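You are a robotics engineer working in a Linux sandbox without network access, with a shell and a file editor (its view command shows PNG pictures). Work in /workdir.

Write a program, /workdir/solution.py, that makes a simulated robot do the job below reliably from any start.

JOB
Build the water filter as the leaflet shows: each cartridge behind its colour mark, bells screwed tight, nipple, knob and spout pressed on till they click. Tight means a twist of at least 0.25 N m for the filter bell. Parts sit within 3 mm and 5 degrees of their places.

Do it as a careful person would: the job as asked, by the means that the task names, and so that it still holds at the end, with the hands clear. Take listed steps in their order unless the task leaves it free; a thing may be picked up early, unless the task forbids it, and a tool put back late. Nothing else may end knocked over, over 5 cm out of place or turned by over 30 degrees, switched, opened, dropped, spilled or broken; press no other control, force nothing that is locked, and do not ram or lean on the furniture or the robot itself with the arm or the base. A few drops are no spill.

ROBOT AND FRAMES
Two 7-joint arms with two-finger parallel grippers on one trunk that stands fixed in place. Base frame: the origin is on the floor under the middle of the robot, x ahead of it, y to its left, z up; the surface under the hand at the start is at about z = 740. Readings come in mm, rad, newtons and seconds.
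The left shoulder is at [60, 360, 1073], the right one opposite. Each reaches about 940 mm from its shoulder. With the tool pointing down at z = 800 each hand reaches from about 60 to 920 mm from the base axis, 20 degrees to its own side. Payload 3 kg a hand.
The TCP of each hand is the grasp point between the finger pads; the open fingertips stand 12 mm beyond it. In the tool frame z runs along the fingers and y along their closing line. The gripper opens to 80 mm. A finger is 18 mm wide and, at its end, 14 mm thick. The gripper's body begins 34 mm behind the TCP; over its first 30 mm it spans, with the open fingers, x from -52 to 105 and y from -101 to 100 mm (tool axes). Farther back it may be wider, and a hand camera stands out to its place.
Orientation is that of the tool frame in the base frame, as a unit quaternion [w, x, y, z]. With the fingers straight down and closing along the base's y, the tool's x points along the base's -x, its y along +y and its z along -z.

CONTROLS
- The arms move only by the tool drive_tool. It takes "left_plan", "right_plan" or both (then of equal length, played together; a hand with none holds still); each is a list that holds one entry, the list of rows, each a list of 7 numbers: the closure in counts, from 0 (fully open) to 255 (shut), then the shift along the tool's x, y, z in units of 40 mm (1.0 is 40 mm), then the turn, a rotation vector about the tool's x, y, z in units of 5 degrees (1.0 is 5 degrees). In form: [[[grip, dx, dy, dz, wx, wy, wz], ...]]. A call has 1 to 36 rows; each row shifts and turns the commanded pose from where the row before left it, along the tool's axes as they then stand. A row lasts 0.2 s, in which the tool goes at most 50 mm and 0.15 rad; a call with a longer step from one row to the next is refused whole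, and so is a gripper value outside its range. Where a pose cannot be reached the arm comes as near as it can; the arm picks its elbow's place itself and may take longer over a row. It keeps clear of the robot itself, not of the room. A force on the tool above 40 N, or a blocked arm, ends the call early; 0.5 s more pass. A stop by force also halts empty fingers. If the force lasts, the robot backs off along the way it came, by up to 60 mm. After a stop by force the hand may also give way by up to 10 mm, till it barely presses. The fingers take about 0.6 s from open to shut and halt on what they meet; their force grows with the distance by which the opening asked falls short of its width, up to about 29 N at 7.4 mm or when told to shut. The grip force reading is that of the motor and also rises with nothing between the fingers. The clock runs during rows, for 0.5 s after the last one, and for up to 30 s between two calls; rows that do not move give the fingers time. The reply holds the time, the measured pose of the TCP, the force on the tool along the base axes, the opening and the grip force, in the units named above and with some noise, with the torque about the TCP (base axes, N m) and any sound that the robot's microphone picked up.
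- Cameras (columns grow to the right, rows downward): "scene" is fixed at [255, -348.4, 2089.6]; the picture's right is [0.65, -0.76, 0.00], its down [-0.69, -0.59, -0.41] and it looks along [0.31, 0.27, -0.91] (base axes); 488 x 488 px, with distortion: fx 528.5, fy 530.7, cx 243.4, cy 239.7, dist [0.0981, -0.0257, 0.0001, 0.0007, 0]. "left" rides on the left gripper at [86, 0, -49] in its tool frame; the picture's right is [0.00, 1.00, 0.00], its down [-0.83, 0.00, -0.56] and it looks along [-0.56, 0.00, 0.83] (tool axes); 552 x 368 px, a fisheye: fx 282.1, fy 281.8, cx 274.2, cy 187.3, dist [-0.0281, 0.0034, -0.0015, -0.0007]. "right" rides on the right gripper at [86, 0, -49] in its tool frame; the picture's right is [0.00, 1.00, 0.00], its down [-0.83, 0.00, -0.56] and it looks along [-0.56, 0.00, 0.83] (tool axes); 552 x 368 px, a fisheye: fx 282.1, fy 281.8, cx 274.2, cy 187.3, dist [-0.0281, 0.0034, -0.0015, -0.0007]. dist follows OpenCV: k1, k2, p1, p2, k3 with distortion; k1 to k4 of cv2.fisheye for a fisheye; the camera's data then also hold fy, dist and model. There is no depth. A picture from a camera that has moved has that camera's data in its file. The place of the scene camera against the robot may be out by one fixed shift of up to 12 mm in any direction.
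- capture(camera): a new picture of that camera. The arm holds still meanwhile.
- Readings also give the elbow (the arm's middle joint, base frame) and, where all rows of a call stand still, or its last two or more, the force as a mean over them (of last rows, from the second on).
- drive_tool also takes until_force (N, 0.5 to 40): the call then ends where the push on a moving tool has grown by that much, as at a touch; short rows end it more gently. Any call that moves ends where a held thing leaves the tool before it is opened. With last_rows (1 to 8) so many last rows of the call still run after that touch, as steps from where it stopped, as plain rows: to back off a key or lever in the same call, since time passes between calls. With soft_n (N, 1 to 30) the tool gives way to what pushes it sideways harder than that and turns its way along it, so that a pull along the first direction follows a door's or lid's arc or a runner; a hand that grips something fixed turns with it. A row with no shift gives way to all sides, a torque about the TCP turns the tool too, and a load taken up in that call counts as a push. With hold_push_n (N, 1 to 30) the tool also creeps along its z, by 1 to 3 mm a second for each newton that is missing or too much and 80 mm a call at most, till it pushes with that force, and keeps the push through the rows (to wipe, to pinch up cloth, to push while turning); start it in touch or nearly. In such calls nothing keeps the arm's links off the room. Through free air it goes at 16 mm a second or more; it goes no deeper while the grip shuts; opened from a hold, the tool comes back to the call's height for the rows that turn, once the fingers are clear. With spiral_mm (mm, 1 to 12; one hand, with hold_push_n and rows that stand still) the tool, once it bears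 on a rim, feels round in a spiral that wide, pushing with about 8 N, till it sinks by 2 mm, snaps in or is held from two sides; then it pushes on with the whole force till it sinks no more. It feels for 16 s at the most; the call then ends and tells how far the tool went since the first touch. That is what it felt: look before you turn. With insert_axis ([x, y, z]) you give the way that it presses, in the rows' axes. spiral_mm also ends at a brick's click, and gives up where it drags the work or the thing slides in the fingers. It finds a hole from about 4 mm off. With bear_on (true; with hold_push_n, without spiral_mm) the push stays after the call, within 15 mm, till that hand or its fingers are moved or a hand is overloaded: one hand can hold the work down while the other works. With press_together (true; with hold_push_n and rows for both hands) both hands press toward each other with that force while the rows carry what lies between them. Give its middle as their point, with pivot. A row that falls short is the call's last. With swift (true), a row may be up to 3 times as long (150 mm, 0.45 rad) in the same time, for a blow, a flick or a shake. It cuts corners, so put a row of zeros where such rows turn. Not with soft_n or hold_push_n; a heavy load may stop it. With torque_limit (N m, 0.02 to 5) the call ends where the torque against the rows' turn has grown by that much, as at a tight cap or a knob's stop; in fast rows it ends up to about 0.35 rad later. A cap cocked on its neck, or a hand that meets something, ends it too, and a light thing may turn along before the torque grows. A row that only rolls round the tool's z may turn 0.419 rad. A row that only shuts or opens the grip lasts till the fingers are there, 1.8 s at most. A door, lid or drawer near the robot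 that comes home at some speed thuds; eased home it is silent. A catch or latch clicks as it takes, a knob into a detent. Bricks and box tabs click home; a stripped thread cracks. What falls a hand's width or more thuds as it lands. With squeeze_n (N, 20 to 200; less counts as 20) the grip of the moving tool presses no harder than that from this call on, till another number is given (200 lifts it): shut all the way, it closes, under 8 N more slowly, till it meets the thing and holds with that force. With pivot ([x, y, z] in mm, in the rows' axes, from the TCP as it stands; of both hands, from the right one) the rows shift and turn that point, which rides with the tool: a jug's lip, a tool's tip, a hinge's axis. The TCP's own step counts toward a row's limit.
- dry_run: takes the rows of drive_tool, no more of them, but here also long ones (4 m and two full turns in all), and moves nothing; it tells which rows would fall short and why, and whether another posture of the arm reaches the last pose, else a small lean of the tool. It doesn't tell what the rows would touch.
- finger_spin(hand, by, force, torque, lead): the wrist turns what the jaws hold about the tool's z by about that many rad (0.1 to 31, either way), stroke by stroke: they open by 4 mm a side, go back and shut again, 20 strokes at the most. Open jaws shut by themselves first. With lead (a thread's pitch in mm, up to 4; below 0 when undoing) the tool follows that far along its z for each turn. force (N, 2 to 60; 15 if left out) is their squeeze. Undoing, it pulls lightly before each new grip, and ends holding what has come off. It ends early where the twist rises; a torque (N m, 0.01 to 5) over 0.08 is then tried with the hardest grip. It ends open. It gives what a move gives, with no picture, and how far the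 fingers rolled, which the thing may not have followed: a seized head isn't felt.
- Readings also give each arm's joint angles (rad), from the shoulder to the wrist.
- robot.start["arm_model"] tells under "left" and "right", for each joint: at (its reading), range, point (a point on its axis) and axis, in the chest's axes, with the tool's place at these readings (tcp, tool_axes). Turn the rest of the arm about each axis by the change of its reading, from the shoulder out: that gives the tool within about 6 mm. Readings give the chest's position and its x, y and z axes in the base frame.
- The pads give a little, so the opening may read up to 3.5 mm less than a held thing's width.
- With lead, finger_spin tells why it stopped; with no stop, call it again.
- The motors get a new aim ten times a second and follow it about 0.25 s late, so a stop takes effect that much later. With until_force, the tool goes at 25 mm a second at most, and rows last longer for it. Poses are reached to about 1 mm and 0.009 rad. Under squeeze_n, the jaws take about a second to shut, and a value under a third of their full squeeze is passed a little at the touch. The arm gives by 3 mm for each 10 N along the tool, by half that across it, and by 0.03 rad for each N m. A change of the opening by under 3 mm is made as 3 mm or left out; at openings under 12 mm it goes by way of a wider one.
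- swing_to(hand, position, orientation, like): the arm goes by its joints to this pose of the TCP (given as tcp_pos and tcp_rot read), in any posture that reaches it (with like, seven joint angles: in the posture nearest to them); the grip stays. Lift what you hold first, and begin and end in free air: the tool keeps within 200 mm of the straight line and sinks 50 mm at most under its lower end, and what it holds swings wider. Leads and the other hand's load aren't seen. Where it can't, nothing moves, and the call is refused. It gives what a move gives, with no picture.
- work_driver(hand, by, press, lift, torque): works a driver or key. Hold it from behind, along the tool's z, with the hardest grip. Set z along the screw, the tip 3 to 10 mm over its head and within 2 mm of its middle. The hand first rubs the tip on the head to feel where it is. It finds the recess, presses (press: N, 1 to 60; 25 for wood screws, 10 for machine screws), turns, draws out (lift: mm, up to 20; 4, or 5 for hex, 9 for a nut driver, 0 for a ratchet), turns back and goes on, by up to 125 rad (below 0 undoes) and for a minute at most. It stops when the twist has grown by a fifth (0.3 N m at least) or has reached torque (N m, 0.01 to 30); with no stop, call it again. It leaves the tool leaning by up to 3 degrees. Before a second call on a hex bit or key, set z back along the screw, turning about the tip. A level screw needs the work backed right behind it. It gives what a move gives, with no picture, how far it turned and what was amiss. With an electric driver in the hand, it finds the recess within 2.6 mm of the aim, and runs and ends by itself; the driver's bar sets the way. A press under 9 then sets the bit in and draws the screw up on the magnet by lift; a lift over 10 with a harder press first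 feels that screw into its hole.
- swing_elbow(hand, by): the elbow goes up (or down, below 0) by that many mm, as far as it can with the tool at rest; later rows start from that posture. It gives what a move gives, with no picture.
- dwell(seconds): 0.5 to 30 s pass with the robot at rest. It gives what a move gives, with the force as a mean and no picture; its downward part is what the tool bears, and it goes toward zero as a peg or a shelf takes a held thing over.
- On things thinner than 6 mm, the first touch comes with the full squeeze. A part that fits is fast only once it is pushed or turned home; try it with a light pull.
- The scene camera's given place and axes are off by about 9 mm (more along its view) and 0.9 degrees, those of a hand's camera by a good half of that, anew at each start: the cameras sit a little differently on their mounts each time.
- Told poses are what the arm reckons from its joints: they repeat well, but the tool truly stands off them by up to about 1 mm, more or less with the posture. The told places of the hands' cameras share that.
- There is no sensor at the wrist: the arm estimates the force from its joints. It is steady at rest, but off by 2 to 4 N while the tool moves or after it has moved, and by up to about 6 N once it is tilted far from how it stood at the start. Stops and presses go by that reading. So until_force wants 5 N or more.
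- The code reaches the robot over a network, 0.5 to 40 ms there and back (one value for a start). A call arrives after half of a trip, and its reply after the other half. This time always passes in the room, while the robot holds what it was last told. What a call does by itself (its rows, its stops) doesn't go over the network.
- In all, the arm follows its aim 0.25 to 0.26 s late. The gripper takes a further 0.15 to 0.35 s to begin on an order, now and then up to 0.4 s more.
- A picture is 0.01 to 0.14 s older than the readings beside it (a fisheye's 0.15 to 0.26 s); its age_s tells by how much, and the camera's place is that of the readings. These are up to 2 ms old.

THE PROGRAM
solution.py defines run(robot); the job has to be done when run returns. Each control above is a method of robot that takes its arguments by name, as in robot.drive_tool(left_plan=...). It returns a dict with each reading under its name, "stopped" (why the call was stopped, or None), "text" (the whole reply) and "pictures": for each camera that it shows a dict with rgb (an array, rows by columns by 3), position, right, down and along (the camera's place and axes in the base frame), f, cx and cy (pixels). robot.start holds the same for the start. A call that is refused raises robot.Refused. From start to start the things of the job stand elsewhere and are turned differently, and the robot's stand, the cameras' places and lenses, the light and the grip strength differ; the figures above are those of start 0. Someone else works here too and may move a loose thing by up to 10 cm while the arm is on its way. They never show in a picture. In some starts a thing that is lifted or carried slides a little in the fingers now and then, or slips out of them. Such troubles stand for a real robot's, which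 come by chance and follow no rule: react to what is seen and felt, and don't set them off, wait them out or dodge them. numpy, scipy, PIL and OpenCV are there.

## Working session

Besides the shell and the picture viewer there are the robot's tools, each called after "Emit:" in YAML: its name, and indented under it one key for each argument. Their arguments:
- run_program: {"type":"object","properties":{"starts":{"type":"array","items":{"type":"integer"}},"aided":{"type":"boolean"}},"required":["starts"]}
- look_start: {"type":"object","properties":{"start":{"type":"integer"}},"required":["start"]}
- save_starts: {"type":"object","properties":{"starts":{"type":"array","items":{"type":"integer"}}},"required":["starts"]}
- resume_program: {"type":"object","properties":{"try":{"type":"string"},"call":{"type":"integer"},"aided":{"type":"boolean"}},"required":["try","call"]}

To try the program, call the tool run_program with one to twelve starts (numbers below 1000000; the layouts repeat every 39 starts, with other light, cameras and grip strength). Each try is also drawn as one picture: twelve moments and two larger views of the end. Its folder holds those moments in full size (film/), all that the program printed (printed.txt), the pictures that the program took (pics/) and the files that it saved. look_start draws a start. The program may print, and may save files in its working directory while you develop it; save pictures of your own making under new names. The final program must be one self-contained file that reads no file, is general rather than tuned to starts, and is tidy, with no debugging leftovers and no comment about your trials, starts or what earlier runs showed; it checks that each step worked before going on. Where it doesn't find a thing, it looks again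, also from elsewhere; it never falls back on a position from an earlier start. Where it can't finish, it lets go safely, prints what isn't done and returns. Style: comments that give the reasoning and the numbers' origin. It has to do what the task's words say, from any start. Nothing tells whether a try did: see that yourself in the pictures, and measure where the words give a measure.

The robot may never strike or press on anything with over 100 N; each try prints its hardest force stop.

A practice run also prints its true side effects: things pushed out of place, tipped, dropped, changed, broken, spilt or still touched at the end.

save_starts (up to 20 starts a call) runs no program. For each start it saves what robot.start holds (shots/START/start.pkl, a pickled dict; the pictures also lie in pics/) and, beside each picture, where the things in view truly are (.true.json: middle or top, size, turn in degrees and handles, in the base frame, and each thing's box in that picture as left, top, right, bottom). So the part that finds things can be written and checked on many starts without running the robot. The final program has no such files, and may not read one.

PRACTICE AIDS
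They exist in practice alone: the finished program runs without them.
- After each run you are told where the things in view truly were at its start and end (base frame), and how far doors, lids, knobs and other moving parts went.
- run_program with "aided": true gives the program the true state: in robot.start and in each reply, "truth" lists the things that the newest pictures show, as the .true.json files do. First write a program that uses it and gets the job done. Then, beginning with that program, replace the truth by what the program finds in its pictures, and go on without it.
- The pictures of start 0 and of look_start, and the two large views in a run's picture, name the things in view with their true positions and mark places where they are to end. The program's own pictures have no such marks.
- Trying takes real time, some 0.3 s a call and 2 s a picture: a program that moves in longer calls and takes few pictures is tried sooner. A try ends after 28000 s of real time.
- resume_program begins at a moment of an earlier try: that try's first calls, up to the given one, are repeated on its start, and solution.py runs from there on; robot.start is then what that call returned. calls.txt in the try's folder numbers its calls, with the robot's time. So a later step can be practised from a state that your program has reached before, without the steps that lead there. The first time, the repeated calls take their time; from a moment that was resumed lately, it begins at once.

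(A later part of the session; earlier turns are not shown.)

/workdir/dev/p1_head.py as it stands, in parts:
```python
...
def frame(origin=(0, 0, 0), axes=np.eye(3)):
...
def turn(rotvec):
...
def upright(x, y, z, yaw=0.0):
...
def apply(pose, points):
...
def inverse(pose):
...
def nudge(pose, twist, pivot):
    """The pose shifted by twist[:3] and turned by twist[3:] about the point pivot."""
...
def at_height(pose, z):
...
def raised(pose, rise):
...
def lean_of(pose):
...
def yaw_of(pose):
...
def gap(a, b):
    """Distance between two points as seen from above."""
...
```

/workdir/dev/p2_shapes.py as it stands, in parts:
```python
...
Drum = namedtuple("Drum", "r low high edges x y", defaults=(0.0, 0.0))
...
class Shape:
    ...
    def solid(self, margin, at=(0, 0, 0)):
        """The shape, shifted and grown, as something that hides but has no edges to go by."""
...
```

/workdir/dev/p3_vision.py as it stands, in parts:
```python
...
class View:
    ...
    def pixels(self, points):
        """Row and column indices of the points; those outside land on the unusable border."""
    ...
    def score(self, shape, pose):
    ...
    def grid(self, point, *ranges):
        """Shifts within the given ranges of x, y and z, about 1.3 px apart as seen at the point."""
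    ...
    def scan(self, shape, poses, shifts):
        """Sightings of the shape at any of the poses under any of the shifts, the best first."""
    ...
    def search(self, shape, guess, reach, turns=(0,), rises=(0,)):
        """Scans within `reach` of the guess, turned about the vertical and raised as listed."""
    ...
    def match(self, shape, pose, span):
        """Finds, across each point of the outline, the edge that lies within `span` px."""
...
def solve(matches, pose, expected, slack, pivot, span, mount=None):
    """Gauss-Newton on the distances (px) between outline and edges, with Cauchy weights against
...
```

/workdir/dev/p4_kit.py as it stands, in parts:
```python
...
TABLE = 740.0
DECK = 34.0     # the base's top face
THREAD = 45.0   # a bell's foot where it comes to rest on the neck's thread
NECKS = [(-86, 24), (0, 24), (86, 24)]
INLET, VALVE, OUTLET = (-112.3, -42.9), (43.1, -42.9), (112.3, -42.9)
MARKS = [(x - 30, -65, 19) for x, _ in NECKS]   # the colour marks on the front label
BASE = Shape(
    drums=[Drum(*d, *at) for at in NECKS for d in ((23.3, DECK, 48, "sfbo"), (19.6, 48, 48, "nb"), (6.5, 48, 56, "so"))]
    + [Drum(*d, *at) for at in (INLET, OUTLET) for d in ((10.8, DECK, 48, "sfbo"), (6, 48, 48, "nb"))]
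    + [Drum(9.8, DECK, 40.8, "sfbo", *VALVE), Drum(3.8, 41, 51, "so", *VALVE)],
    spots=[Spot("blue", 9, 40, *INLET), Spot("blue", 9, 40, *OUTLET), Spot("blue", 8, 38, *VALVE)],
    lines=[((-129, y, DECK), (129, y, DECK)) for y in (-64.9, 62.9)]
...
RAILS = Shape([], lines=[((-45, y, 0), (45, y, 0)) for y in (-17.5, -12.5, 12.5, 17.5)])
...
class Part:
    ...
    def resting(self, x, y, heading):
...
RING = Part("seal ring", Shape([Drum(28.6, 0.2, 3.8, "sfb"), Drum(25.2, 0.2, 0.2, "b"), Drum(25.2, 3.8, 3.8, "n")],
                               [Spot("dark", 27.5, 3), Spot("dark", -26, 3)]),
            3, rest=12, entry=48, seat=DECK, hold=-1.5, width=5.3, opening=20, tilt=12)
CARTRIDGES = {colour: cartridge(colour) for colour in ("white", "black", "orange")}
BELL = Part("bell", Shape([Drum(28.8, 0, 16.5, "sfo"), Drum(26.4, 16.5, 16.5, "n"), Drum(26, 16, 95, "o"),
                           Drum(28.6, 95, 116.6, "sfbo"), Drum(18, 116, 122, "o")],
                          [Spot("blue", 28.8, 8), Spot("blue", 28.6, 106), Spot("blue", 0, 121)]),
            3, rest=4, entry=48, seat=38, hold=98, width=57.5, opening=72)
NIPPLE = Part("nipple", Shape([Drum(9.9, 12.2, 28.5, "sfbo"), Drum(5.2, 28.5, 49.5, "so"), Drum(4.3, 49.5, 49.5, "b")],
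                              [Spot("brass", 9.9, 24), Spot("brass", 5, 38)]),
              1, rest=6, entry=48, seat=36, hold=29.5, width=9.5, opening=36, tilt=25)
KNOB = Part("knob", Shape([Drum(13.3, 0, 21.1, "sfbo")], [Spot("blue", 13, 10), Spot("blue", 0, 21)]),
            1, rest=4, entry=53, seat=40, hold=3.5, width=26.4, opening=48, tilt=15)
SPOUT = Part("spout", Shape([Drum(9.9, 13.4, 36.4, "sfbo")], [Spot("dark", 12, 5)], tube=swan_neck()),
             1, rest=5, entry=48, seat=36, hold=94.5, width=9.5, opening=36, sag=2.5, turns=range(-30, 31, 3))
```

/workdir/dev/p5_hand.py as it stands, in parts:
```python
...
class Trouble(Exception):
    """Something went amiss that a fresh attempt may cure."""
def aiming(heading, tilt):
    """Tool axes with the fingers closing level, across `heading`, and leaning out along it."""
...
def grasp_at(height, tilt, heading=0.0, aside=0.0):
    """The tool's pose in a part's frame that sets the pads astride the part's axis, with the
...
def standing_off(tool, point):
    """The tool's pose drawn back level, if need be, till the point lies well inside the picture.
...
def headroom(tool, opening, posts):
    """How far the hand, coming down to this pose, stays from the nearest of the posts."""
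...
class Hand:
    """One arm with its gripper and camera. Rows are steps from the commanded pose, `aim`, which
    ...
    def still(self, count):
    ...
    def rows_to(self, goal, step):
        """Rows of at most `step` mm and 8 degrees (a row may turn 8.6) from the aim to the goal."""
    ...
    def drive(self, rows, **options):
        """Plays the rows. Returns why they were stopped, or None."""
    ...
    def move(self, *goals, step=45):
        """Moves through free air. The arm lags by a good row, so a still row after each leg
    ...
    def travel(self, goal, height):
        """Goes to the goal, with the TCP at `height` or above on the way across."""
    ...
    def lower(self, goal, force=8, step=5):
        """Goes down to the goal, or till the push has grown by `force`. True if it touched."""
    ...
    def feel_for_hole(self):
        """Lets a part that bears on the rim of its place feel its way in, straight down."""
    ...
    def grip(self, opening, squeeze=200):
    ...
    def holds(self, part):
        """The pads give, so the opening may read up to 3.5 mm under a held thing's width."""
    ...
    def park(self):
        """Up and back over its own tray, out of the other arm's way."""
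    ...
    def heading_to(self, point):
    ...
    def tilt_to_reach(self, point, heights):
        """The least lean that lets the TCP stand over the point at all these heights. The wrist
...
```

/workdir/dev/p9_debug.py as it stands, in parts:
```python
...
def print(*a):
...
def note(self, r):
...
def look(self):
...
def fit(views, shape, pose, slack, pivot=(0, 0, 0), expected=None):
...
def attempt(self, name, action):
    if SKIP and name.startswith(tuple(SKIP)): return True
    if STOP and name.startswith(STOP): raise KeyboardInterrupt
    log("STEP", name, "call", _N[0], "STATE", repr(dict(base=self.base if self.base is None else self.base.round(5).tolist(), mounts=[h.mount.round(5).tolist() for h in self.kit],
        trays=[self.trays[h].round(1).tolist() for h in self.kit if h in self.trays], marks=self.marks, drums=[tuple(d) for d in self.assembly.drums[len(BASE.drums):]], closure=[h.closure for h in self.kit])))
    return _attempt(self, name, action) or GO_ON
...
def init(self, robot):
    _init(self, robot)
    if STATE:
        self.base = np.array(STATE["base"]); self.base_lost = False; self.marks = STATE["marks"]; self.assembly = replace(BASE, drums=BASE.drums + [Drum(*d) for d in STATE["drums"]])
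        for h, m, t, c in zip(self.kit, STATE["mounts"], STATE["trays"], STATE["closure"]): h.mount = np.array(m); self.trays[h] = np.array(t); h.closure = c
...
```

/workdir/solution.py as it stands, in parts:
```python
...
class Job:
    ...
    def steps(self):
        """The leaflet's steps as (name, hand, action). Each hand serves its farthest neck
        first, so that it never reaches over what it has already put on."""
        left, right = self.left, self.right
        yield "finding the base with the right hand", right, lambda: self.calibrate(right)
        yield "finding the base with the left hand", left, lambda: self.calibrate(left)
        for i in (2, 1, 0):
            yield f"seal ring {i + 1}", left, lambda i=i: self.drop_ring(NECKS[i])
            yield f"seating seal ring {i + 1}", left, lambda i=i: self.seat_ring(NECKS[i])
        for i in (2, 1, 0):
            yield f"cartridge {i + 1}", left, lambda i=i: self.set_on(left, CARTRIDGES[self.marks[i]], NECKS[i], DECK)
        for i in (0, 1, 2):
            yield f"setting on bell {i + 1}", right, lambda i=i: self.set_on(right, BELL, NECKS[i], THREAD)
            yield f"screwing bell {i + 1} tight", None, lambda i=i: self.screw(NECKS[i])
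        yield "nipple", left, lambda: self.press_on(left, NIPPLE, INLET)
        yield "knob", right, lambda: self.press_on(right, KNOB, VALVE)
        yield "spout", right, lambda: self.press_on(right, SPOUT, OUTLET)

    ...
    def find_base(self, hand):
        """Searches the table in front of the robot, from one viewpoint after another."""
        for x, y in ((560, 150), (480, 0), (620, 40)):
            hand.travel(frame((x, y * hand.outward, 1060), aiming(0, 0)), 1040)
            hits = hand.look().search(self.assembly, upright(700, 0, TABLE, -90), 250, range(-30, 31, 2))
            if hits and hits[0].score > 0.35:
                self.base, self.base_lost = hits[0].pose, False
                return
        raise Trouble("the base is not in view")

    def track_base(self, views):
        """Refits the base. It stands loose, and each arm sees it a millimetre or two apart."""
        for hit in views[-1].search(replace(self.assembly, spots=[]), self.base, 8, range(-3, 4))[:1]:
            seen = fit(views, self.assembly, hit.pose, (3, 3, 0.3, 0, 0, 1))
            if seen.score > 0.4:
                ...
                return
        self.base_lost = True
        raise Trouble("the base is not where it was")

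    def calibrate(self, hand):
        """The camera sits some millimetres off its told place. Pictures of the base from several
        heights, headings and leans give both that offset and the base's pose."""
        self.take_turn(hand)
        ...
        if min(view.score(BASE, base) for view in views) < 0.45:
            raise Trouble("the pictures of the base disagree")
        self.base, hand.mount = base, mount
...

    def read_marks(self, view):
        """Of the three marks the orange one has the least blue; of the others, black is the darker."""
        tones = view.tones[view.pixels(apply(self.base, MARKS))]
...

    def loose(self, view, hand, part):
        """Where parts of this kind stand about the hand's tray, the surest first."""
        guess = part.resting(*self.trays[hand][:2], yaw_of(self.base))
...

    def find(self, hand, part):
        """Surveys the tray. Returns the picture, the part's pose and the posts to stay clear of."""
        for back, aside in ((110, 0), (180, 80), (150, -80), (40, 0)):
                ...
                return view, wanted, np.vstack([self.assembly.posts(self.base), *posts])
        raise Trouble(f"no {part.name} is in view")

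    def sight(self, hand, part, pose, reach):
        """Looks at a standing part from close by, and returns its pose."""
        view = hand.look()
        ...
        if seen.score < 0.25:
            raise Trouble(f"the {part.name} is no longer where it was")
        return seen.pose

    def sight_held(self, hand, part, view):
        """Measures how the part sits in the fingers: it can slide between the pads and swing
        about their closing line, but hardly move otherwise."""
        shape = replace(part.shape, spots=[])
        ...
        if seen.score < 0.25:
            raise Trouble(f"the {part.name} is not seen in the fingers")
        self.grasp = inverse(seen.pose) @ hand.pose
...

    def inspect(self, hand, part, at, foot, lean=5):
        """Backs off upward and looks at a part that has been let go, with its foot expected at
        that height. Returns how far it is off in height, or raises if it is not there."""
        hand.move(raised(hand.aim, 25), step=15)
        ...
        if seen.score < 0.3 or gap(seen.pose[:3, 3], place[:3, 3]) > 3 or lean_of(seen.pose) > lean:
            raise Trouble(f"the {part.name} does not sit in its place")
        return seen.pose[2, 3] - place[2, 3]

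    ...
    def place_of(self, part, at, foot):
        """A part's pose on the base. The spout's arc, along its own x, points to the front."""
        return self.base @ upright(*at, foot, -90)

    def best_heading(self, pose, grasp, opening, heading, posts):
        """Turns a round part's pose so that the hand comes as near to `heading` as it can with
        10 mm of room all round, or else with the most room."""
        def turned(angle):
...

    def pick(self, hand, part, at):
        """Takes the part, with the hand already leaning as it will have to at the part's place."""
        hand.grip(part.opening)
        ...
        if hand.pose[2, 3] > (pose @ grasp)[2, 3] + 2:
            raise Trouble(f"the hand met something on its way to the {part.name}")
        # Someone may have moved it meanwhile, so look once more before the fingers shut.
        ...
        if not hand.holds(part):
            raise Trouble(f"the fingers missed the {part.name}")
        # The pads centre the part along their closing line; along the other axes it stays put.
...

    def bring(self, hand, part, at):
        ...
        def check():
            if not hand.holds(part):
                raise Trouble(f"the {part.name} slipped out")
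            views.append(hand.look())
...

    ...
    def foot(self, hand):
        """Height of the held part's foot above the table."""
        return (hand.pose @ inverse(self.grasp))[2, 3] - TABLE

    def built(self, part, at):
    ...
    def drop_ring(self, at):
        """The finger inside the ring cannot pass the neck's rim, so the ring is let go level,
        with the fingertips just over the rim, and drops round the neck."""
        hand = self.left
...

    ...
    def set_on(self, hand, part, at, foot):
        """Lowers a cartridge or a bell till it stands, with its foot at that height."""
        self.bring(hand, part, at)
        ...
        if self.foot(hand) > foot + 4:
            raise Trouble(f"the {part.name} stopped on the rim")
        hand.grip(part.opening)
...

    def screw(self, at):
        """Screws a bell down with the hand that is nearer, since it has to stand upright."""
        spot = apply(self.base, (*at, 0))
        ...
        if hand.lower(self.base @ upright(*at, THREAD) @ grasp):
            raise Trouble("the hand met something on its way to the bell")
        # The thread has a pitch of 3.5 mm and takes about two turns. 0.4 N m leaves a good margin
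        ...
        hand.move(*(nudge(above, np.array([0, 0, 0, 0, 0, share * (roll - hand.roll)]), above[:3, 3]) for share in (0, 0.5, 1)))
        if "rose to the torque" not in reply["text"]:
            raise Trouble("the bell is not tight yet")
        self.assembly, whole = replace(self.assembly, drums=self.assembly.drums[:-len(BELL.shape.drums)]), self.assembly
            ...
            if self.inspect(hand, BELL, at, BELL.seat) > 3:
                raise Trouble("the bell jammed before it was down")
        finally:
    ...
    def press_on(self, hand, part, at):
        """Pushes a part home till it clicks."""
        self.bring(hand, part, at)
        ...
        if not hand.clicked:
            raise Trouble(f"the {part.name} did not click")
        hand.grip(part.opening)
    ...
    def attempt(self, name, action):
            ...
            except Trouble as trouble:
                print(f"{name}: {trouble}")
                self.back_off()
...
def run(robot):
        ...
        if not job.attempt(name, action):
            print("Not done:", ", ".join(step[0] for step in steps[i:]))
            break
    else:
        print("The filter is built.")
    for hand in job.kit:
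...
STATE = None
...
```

```bash
cd /workdir/dev && cp p6_job.py old_p6_v1.txt && cat > p6_job.py <<'E'


# ---------------------------------------------------------------- the job

CLEAR = TABLE + 185     # hands and loads cross at this height, 25 mm over a mounted bell
ATTEMPTS = 6


class Job:
    def __init__(self, robot):
        self.robot = robot
        self.left, self.right = Hand(robot, "left"), Hand(robot, "right")
        self.kit = {self.left: [RING, *CARTRIDGES.values(), NIPPLE], self.right: [BELL, KNOB, SPOUT]}
        self.base = None        # the base's pose, as last seen
        self.base_lost = False
        self.mounted = []       # (part, place) of all that is on the base
        self.trays = {}         # about where each hand's tray has its middle
        self.marks = []         # the colour in front of each neck
        self.grasp = None       # the tool's pose in the frame of the held part
        self.source = None      # where the held part was taken from
        self.failures = 0       # in the present step
        self.delivered = False  # the present step's part has come as far as its place

    def steps(self):
        """The leaflet's steps as (name, action). Each hand serves its farthest neck first, so
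        that it never reaches over what it has already put on."""
        left, right = self.left, self.right
        yield "finding the base with the right hand", lambda: self.calibrate(right)
        yield "finding the base with the left hand", lambda: self.calibrate(left)
        for i in (2, 1, 0):
            yield f"seal ring {i + 1}", lambda i=i: self.fit_ring(left, NECKS[i])
        for i in (2, 1, 0):
            yield f"cartridge {i + 1}", lambda i=i: self.set_on(left, CARTRIDGES[self.marks[i]], NECKS[i], DECK)
        for i in (0, 1, 2):
            yield f"setting on bell {i + 1}", lambda i=i: self.set_on(right, BELL, NECKS[i], THREAD)
            yield f"screwing bell {i + 1} tight", lambda i=i: self.screw(NECKS[i])
        yield "nipple", lambda: self.press_on(left, NIPPLE, INLET)
        yield "knob", lambda: self.press_on(right, KNOB, VALVE)
        yield "spout", lambda: self.press_on(right, SPOUT, OUTLET)

    # ------------------------------------------------------------ seeing the base

    def assembly(self, without=None):
        """The base's shape, with what has been built onto it hiding its share of the edges."""
        drums = [drum for part, at in self.mounted if (part, at) != without
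                 for drum in part.shape.solid(2, (*at, part.seat)).drums]
        return replace(BASE, drums=BASE.drums + drums)

    def spot(self, at):
        return apply(self.base, (*at, DECK))

    def place_of(self, at, foot):
        """A part's pose on the base. The spout's arc, along its own x, points to the front."""
        return self.base @ upright(*at, foot, -90)

    def take_turn(self, hand):
        (self.right if hand is self.left else self.left).park()
        if self.base_lost:
            self.find_base(hand)

    def find_base(self, hand):
        """Searches the table in front of the robot, from one viewpoint after another."""
        for x, y in np.roll([(560, 150), (480, 0), (620, 40)], -self.failures, axis=0):
            hand.travel(frame((x, y * hand.outward, 1060), aiming(0, 0)), 1040)
            hits = hand.look().search(self.assembly(), upright(700, 0, TABLE, -90), 250, range(-30, 31, 2))
            if hits and hits[0].score > 0.35:
                self.base, self.base_lost = hits[0].pose, False
                return
        raise Trouble("the base is not in view")

    def track_base(self, views):
        """Refits the base. It stands loose, and each arm sees it a millimetre or two apart."""
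        shape = replace(self.assembly(), spots=[])
        seen = fit(views, shape, views[-1].search(shape, self.base, 8, range(-3, 4))[0].pose, (3, 3, 0.3, 0, 0, 1))
        self.base_lost = seen.score < 0.4
        if self.base_lost:
            raise Trouble("the base is not where it was")
        self.base = at_height(seen.pose, TABLE)

    def calibrate(self, hand):
        """The camera sits some millimetres off its told place. Pictures of the base from several
        heights, headings and leans give both that offset and the base's pose."""
        self.base_lost = True
        self.take_turn(hand)
        centre = self.base[:3, 3]
        heading = hand.heading_to(centre)
        views, matches = [], []
        for back, z, yaw, tilt in ((110, 1020, heading / 2, 0), (70, 930, heading + 65, 0), (70, 930, heading - 65, 0),
                                   (80, 890, 0, 0), (60, 860, heading / 2, 22)):
            hand.move(at_height(frame(centre + turn([0, 0, heading]) @ (-back, 0, 0), aiming(yaw, tilt)), z))
            views.append(hand.look())
            for hit in views[-1].search(BASE, self.base, 22, (-2, 0, 2), (-10, -5, 0, 5, 10))[:1]:
                seen = fit(views[-1:], BASE, hit.pose, (5, 5, 5, 1, 1, 2))
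                if seen.score > 0.45:
                    matches.append(views[-1].match(BASE, seen.pose, 1.5))
        base, mount = self.base, hand.mount
        for span in (30, 3, 2, 1.5):
            matches = matches if span > 2 else [view.match(BASE, base, span) for view in views]
            base, mount = solve(matches, base, self.base, (30, 30, 0, 0, 0, 10), (0, 0, 0), span, mount)
        if min(view.score(BASE, base) for view in views) < 0.45:
            raise Trouble("the pictures of the base disagree")
        self.base, hand.mount = base, mount
        self.trays[hand] = apply(base, (-320 * hand.outward, 10, 0))
        self.read_marks(views[-1])

    def read_marks(self, view):
        """Of the three marks the orange one has the least blue; of the others, black is the darker."""
        tones = view.tones[view.pixels(apply(self.base, MARKS))]
        orange = np.argmin((tones[:, 2] + 0.05) / (tones[:, 0] + 0.05))
        black = min((i for i in range(3) if i != orange), key=lambda i: tones[i].sum())
        self.marks = ["orange" if i == orange else "black" if i == black else "white" for i in range(3)]

    # ------------------------------------------------------------ seeing the parts

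    def loose(self, view, hand, part):
        """Where parts of this kind stand about the hand's tray, the surest first."""
        guess = part.resting(*self.trays[hand][:2], yaw_of(self.base))
        height = part.shape.posts(np.eye(4))[:, 2].max()
        poses = []
        for hit in view.search(part.shape, guess, 230, part.turns):
            x, y, _ = apply(inverse(self.base), hit.pose[:3, 3])
            on_base = abs(x) < 145 and abs(y) < 75
            end_on = gap(hit.pose[:3, 3], view.eye) < 0.6 * height      # too few edges to tell by
            if hit.score > 0.45 and not on_base and not end_on:
                poses.append(hit.pose)
        return poses[:part.count - sum(p is part for p, _ in self.mounted)]

    def find(self, hand, part):
        """Surveys the tray. Returns the picture, the part's pose and the posts to stay clear of."""
        for back, aside in np.roll([(110, 0), (180, 80), (150, -80), (40, 0)], -self.failures, axis=0):
            hand.travel(at_height(frame(self.trays[hand] + (-back, aside, 0), aiming(0, 0)), 1060), CLEAR + 15)
            view = hand.look()
            found = [(p, pose) for p in self.kit[hand] for pose in self.loose(view, hand, p)]
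            for wanted in (pose for p, pose in found if p is part):
                posts = [p.shape.posts(pose) for p, pose in found if gap(pose[:3, 3], wanted[:3, 3]) > 30]
                return view, wanted, np.vstack([self.assembly().posts(self.base), *posts])
        raise Trouble(f"no {part.name} is in view")

    def sight(self, hand, part, pose, reach):
        """Looks at a standing part from close by, and returns its pose."""
        view = hand.look()
        shape = replace(part.shape, spots=[])   # colours are unsure in the hand's shadow
        is_round = len(part.turns) == 1
        hit = view.search(shape, pose, reach, (0,) if is_round else (-4, -2, 0, 2, 4))[0]
        seen = fit([view], shape, hit.pose, (5, 5, 0.2, 0, 0, 0) if is_round else (5, 5, 0.2, 2, 2, 5))
        if seen.score < 0.25:
            raise Trouble(f"the {part.name} is no longer where it was")
        return seen.pose

    def sight_held(self, hand, part, view):
        """Measures how the part sits in the fingers: it can slide between the pads and swing
        about their closing line, but hardly move otherwise."""
        shape = replace(part.shape, spots=[])
        expected = hand.pose @ inverse(self.grasp)
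        pads, closing = apply(hand.pose, (0, 0, 2.9)), hand.pose[:3, 1]
        swings = [nudge(expected, np.r_[0, 0, 0, angle * closing], pads) for angle in np.arange(-9, 9.1, 1.5)]
        slides = view.grid(pads, (-3, 3), (0, 0), (-20, 12)) @ np.c_[np.cross(closing, (0, 0, 1)), closing, (0, 0, 1)].T
        hit = view.scan(shape, swings, slides)[0]
        slack = (1, 0.5, 4, 1.5, 4, 0) if len(part.turns) == 1 else (1, 1, 4, 3, 4, 5)
        if part in (NIPPLE, KNOB):
            slack = (0.2, 0.5, 4, 0.5, 0.3, 0)
        seen = fit([view], shape, hit.pose, slack, (0, 0, part.hold + 10), expected)
        if seen.score < 0.25:
            raise Trouble(f"the {part.name} is not seen in the fingers")
        self.grasp = inverse(seen.pose) @ hand.pose
        view.in_front = [(shape, seen.pose)]

    def inspect(self, hand, part, at, foot):
        """Backs off upward and looks at a part that has been let go, with its foot expected at
        that height. Returns its pose in the frame of that place, or None if it is not there."""
        if hand.aim[2, 3] < CLEAR:
            hand.move(raised(hand.aim, 25), step=15)
        above = at_height(frame(self.spot(at), hand.aim[:3, :3]), max(CLEAR + 15, TABLE + foot + part.hold + 80))
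        hand.travel(standing_off(above, self.spot(at)), above[2, 3])
        view = hand.look()
        shape = replace(part.shape, spots=[])
        view.in_front = [(shape, self.place_of(at, foot))]
        self.track_base([view])
        view.in_front = [(self.assembly(without=(part, at)), self.base)]
        place = self.place_of(at, foot)
        hit = view.scan(shape, [place], view.grid(place[:3, 3], (-1, 1), (-1, 1), (-8, 14)))[0]
        seen = fit([view], shape, hit.pose, (0.5, 0.5, 8, 2, 2, 0 if len(part.turns) == 1 else 5), expected=place)
        return inverse(place) @ seen.pose if seen.score > 0.3 else None

    # ------------------------------------------------------------ fetching

    def best_heading(self, pose, grasp, opening, heading, posts):
        """Turns a round part's pose so that the hand comes as near to `heading` as it can with
        10 mm of room all round, or else with the most room."""
        def turned(angle):
            return upright(*pose[:3, 3], heading + angle)
        return turned(max(range(-60, 61, 5), key=lambda angle: min(
            headroom(turned(angle) @ grasp, opening, posts), 10) - 0.03 * abs(angle)))

    def posts_beside(self, at):
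        posts = self.assembly().posts(self.base)
        return posts[np.linalg.norm(posts[:, :2] - self.spot(at)[:2], axis=1) > 5]

    def pick(self, hand, part, at, view, pose, posts):
        """Takes the part, with the hand already leaning as it will have to at the part's place."""
        heights = np.array([TABLE + part.seat, CLEAR]) + part.hold + 15
        tilt = max(part.tilt, *(hand.tilt_to_reach(p, heights) for p in (pose[:3, 3], self.spot(at))))
        if part is RING:
            # A ring is pinched by its wall, between the rails, on the side away from the tray's rim.
            rails = view.search(RAILS, pose, 2, range(-20, 21))[0].pose
            pose = upright(*pose[:3, 3], yaw_of(rails) + 90)
            grasp = grasp_at(part.hold, tilt, aside=np.copysign(26.7, self.trays[hand][1] - pose[1, 3]))
        elif part is SPOUT:
            # The arc passes under the camera, 20 degrees to one side so that the foot stays in view.
            grasp = grasp_at(part.hold, tilt, heading=200)
        else:
            grasp = grasp_at(part.hold, tilt)
            pose = self.best_heading(pose, grasp, part.opening, hand.heading_to(pose[:3, 3]), posts)
        hand.grip(part.opening)
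        hand.travel(raised(pose @ grasp, 80), CLEAR + 15)
        pose = self.sight(hand, part, pose, 14)
        hand.move(raised(pose @ grasp, 65))
        hand.lower(pose @ grasp)
        if hand.pose[2, 3] > (pose @ grasp)[2, 3] + 2:
            raise Trouble(f"the hand met something on its way to the {part.name}")
        self.sight(hand, part, pose, 2)     # someone may have moved it meanwhile
        hand.grip(0, squeeze=20 if part is RING else 200)
        if not hand.holds(part):
            hand.grip(part.opening)
            raise Trouble(f"the fingers missed the {part.name}")
        # The pads centre the part along their closing line; along the other axes it stays put.
        off = apply(inverse(hand.pose), (pose @ grasp)[:3, 3]) * (1, 0, 1)
        self.grasp, self.source = grasp @ frame(-off), pose
        hand.move(raised(hand.aim, 25), step=10)    # gently, out of its holder

    def bring(self, hand, part, at):
        """Fetches the part unless it is in hand, and lines it up 6 mm over its place. Part and
        place show in one picture, so what is left of the camera's error cancels."""
        if not hand.holds(part):
            self.delivered = False
            self.pick(hand, part, at, *self.find(hand, part))
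        place = self.place_of(at, part.seat)
        if part is not SPOUT:
            place = self.best_heading(place, self.grasp, part.opening, hand.heading_to(place[:3, 3]), self.posts_beside(at))
        place = inverse(self.base) @ at_height(place, TABLE)
        views = []

        def over(foot):
            return self.base @ raised(place, foot) @ self.grasp

        def measure():
            if not hand.holds(part):
                raise Trouble(f"the {part.name} slipped out")
            views.append(hand.look())
            self.sight_held(hand, part, views[-1])
            self.track_base(views)

        high = over(CLEAR - TABLE)
        hand.travel(standing_off(high, self.spot(at)), high[2, 3])
        measure()
        self.delivered = True
        hand.move(over(CLEAR - TABLE), over(part.entry + 12))
        measure()
        hand.move(over(part.entry + 6))

    def foot(self, hand):
        """Height of the held part's foot above the table."""
        return (hand.pose @ inverse(self.grasp))[2, 3] - TABLE

    def left_there(self, hand, part, at, foot):
        """After a failed attempt: how the part stands at its place, if it was lost or let go there."""
        self.take_turn(hand)
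        if self.delivered and not hand.holds(part):
            hand.grip(part.opening)
            return self.inspect(hand, part, at, foot)
        return None

    # ------------------------------------------------------------ building

    def fit_ring(self, hand, at):
        """The finger inside the ring cannot pass the neck's rim, so the ring is let go level,
        with the fingertips just over the rim, and drops round the neck."""
        off = self.left_there(hand, RING, at, DECK)
        if off is None:
            self.bring(hand, RING, at)
            hand.lower(raised(hand.aim, RING.entry + 4 - self.foot(hand)), force=6, step=2)
            hand.grip(13)   # any wider and the inner finger would meet the spigot
            off = self.inspect(hand, RING, at, DECK)
        if off is not None and not sits(off, 4, 8):
            # It has wedged askew: both fingertips, astride the neck, push it down.
            spot = self.spot(at)
            tilt = hand.tilt_to_reach(spot, (TABLE + DECK + 15, CLEAR + 15))
            goal = upright(*spot, hand.heading_to(spot)) @ grasp_at(2, tilt)
            hand.grip(51)
            hand.travel(raised(goal, 24), CLEAR + 15)
            hand.lower(goal, force=10, step=2)
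            off = self.inspect(hand, RING, at, DECK)
        if not sits(off, 4, 8):
            raise Trouble("the ring does not lie round the neck")
        self.mounted.append((RING, at))

    def set_on(self, hand, part, at, foot):
        """Lowers a cartridge or a bell till it stands, with its foot at that height."""
        off = self.left_there(hand, part, at, foot)
        if not sits(off):
            if off is not None:
                self.pick(hand, part, at, None, self.place_of(at, foot) @ off, self.posts_beside(at))
            self.bring(hand, part, at)
            hand.lower(raised(hand.aim, foot - 5 - self.foot(hand)), force=6, step=3)
            if self.foot(hand) > foot + 4:
                raise Trouble(f"the {part.name} stopped on the rim")
            hand.grip(part.opening)
            if not sits(self.inspect(hand, part, at, foot)):
                raise Trouble(f"the {part.name} does not stand in its place")
        self.mounted.append((part, at))

    def screw(self, at):
        """Screws a bell down with the hand that is nearer, since it has to stand upright."""
        hand = min(self.kit, key=lambda h: gap(h.shoulder, self.spot(at)))
        self.take_turn(hand)
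        hand.grip(BELL.opening)
        grasp = grasp_at(BELL.hold + 1, 0, heading=hand.heading_to(self.spot(at)) - yaw_of(self.base))
        hand.travel(self.base @ upright(*at, THREAD + 55) @ grasp, CLEAR + 25)
        self.track_base([hand.look()])
        hand.move(self.base @ upright(*at, THREAD + 35) @ grasp)
        if hand.lower(self.base @ upright(*at, THREAD) @ grasp):
            raise Trouble("the hand met something on its way to the bell")
        # The thread has a pitch of 3.5 mm and takes about two turns. 0.4 N m leaves a good margin
        # over the 0.25 asked for, and does not yet swing the loose base round.
        roll = hand.roll
        reply = hand.note(self.robot.finger_spin(hand=hand.side, by=22, force=20, torque=0.4, lead=3.5))
        hand.aim = hand.pose
        hand.grip(BELL.opening)
        # The wrist is wound back the way it came, since the short way may run into its stop.
        above = raised(hand.aim, 50)
        hand.move(*(nudge(above, np.array([0, 0, 0, 0, 0, share * (roll - hand.roll)]), above[:3, 3]) for share in (0, 0.5, 1)))
        if "rose to the torque" not in reply["text"]:
            raise Trouble("the bell is not tight yet")
        if not sits(self.inspect(hand, BELL, at, BELL.seat)):
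            raise Trouble("the bell jammed before it was down")

    def press_on(self, hand, part, at):
        """Pushes a part home till it clicks."""
        off = self.left_there(hand, part, at, part.seat)
        if not (sits(off) and hand.clicked):
            if off is not None:
                self.pick(hand, part, at, None, self.place_of(at, part.seat) @ off, self.posts_beside(at))
            self.bring(hand, part, at)
            hand.clicked, idle = False, hand.push
            hand.lower(raised(hand.aim, part.seat - 8 - self.foot(hand)), force=12, step=1.5)
            if not hand.clicked and self.foot(hand) > part.seat + 4.5:
                hand.feel_for_hole()
            if not hand.clicked and self.foot(hand) > part.seat + 4.5:
                raise Trouble(f"the {part.name} stopped on the rim")
            # The arm gives about 1 mm for 2 N, so 2 mm steps stay short of the robot's 40 N stop.
            for _ in range(22):
                if hand.clicked or hand.push - idle > 32:
                    break
                hand.drive(hand.rows_to(raised(hand.aim, -2), 5) + hand.still(3))
            hand.drive(hand.rows_to(at_height(hand.aim, hand.pose[2, 3] + 0.5), 5) + hand.still(1))
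            if not hand.clicked:
                raise Trouble(f"the {part.name} did not click")
            hand.grip(part.opening)
            if not sits(self.inspect(hand, part, at, part.seat)):
                raise Trouble(f"the {part.name} does not sit in its place")
        self.mounted.append((part, at))

    # ------------------------------------------------------------ running

    def back_off(self):
        for hand in self.kit:
            if hand.aim[2, 3] < CLEAR + 15:
                hand.drive(hand.rows_to(raised(hand.aim, 30), 10) + hand.still(1))

    def attempt(self, name, action):
        self.delivered = self.left.clicked = self.right.clicked = False
        for self.failures in range(ATTEMPTS):
            try:
                action()
                return True
            except Trouble as trouble:
                print(f"{name}: {trouble}")
                self.back_off()
        return False


def sits(off, rise=3, lean=5):
    """Is a part at its place, going by its pose in the frame of that place?"""
    return off is not None and gap(off[:3, 3], (0, 0)) < 3 and off[2, 3] < rise and lean_of(off) < lean


def run(robot):
    job = Job(robot)
    steps = list(job.steps())
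    for i, (name, action) in enumerate(steps):
        if not job.attempt(name, action):
            print("Not done:", ", ".join(step[0] for step in steps[i:]))
            break
    else:
        print("The filter is built.")
    for hand in job.kit:
        hand.park()
E
python3 - <<'E'
s=open('/workdir/dev/p9_debug.py').read()
s=s.replace('drums=[tuple(d) for d in self.assembly.drums[len(BASE.drums):]]','mounted=[(p.name, at) for p, at in self.mounted]')
s=s.replace('self.assembly = replace(BASE, drums=BASE.drums + [Drum(*d) for d in STATE["drums"]])','self.mounted = [({p.name: p for k in self.kit.values() for p in k}[n], at) for n, at in STATE["mounted"]]')
open('/workdir/dev/p9_debug.py','w').write(s)
E
python3 build.py debug attempts=3
```

```text
1051 lines
```

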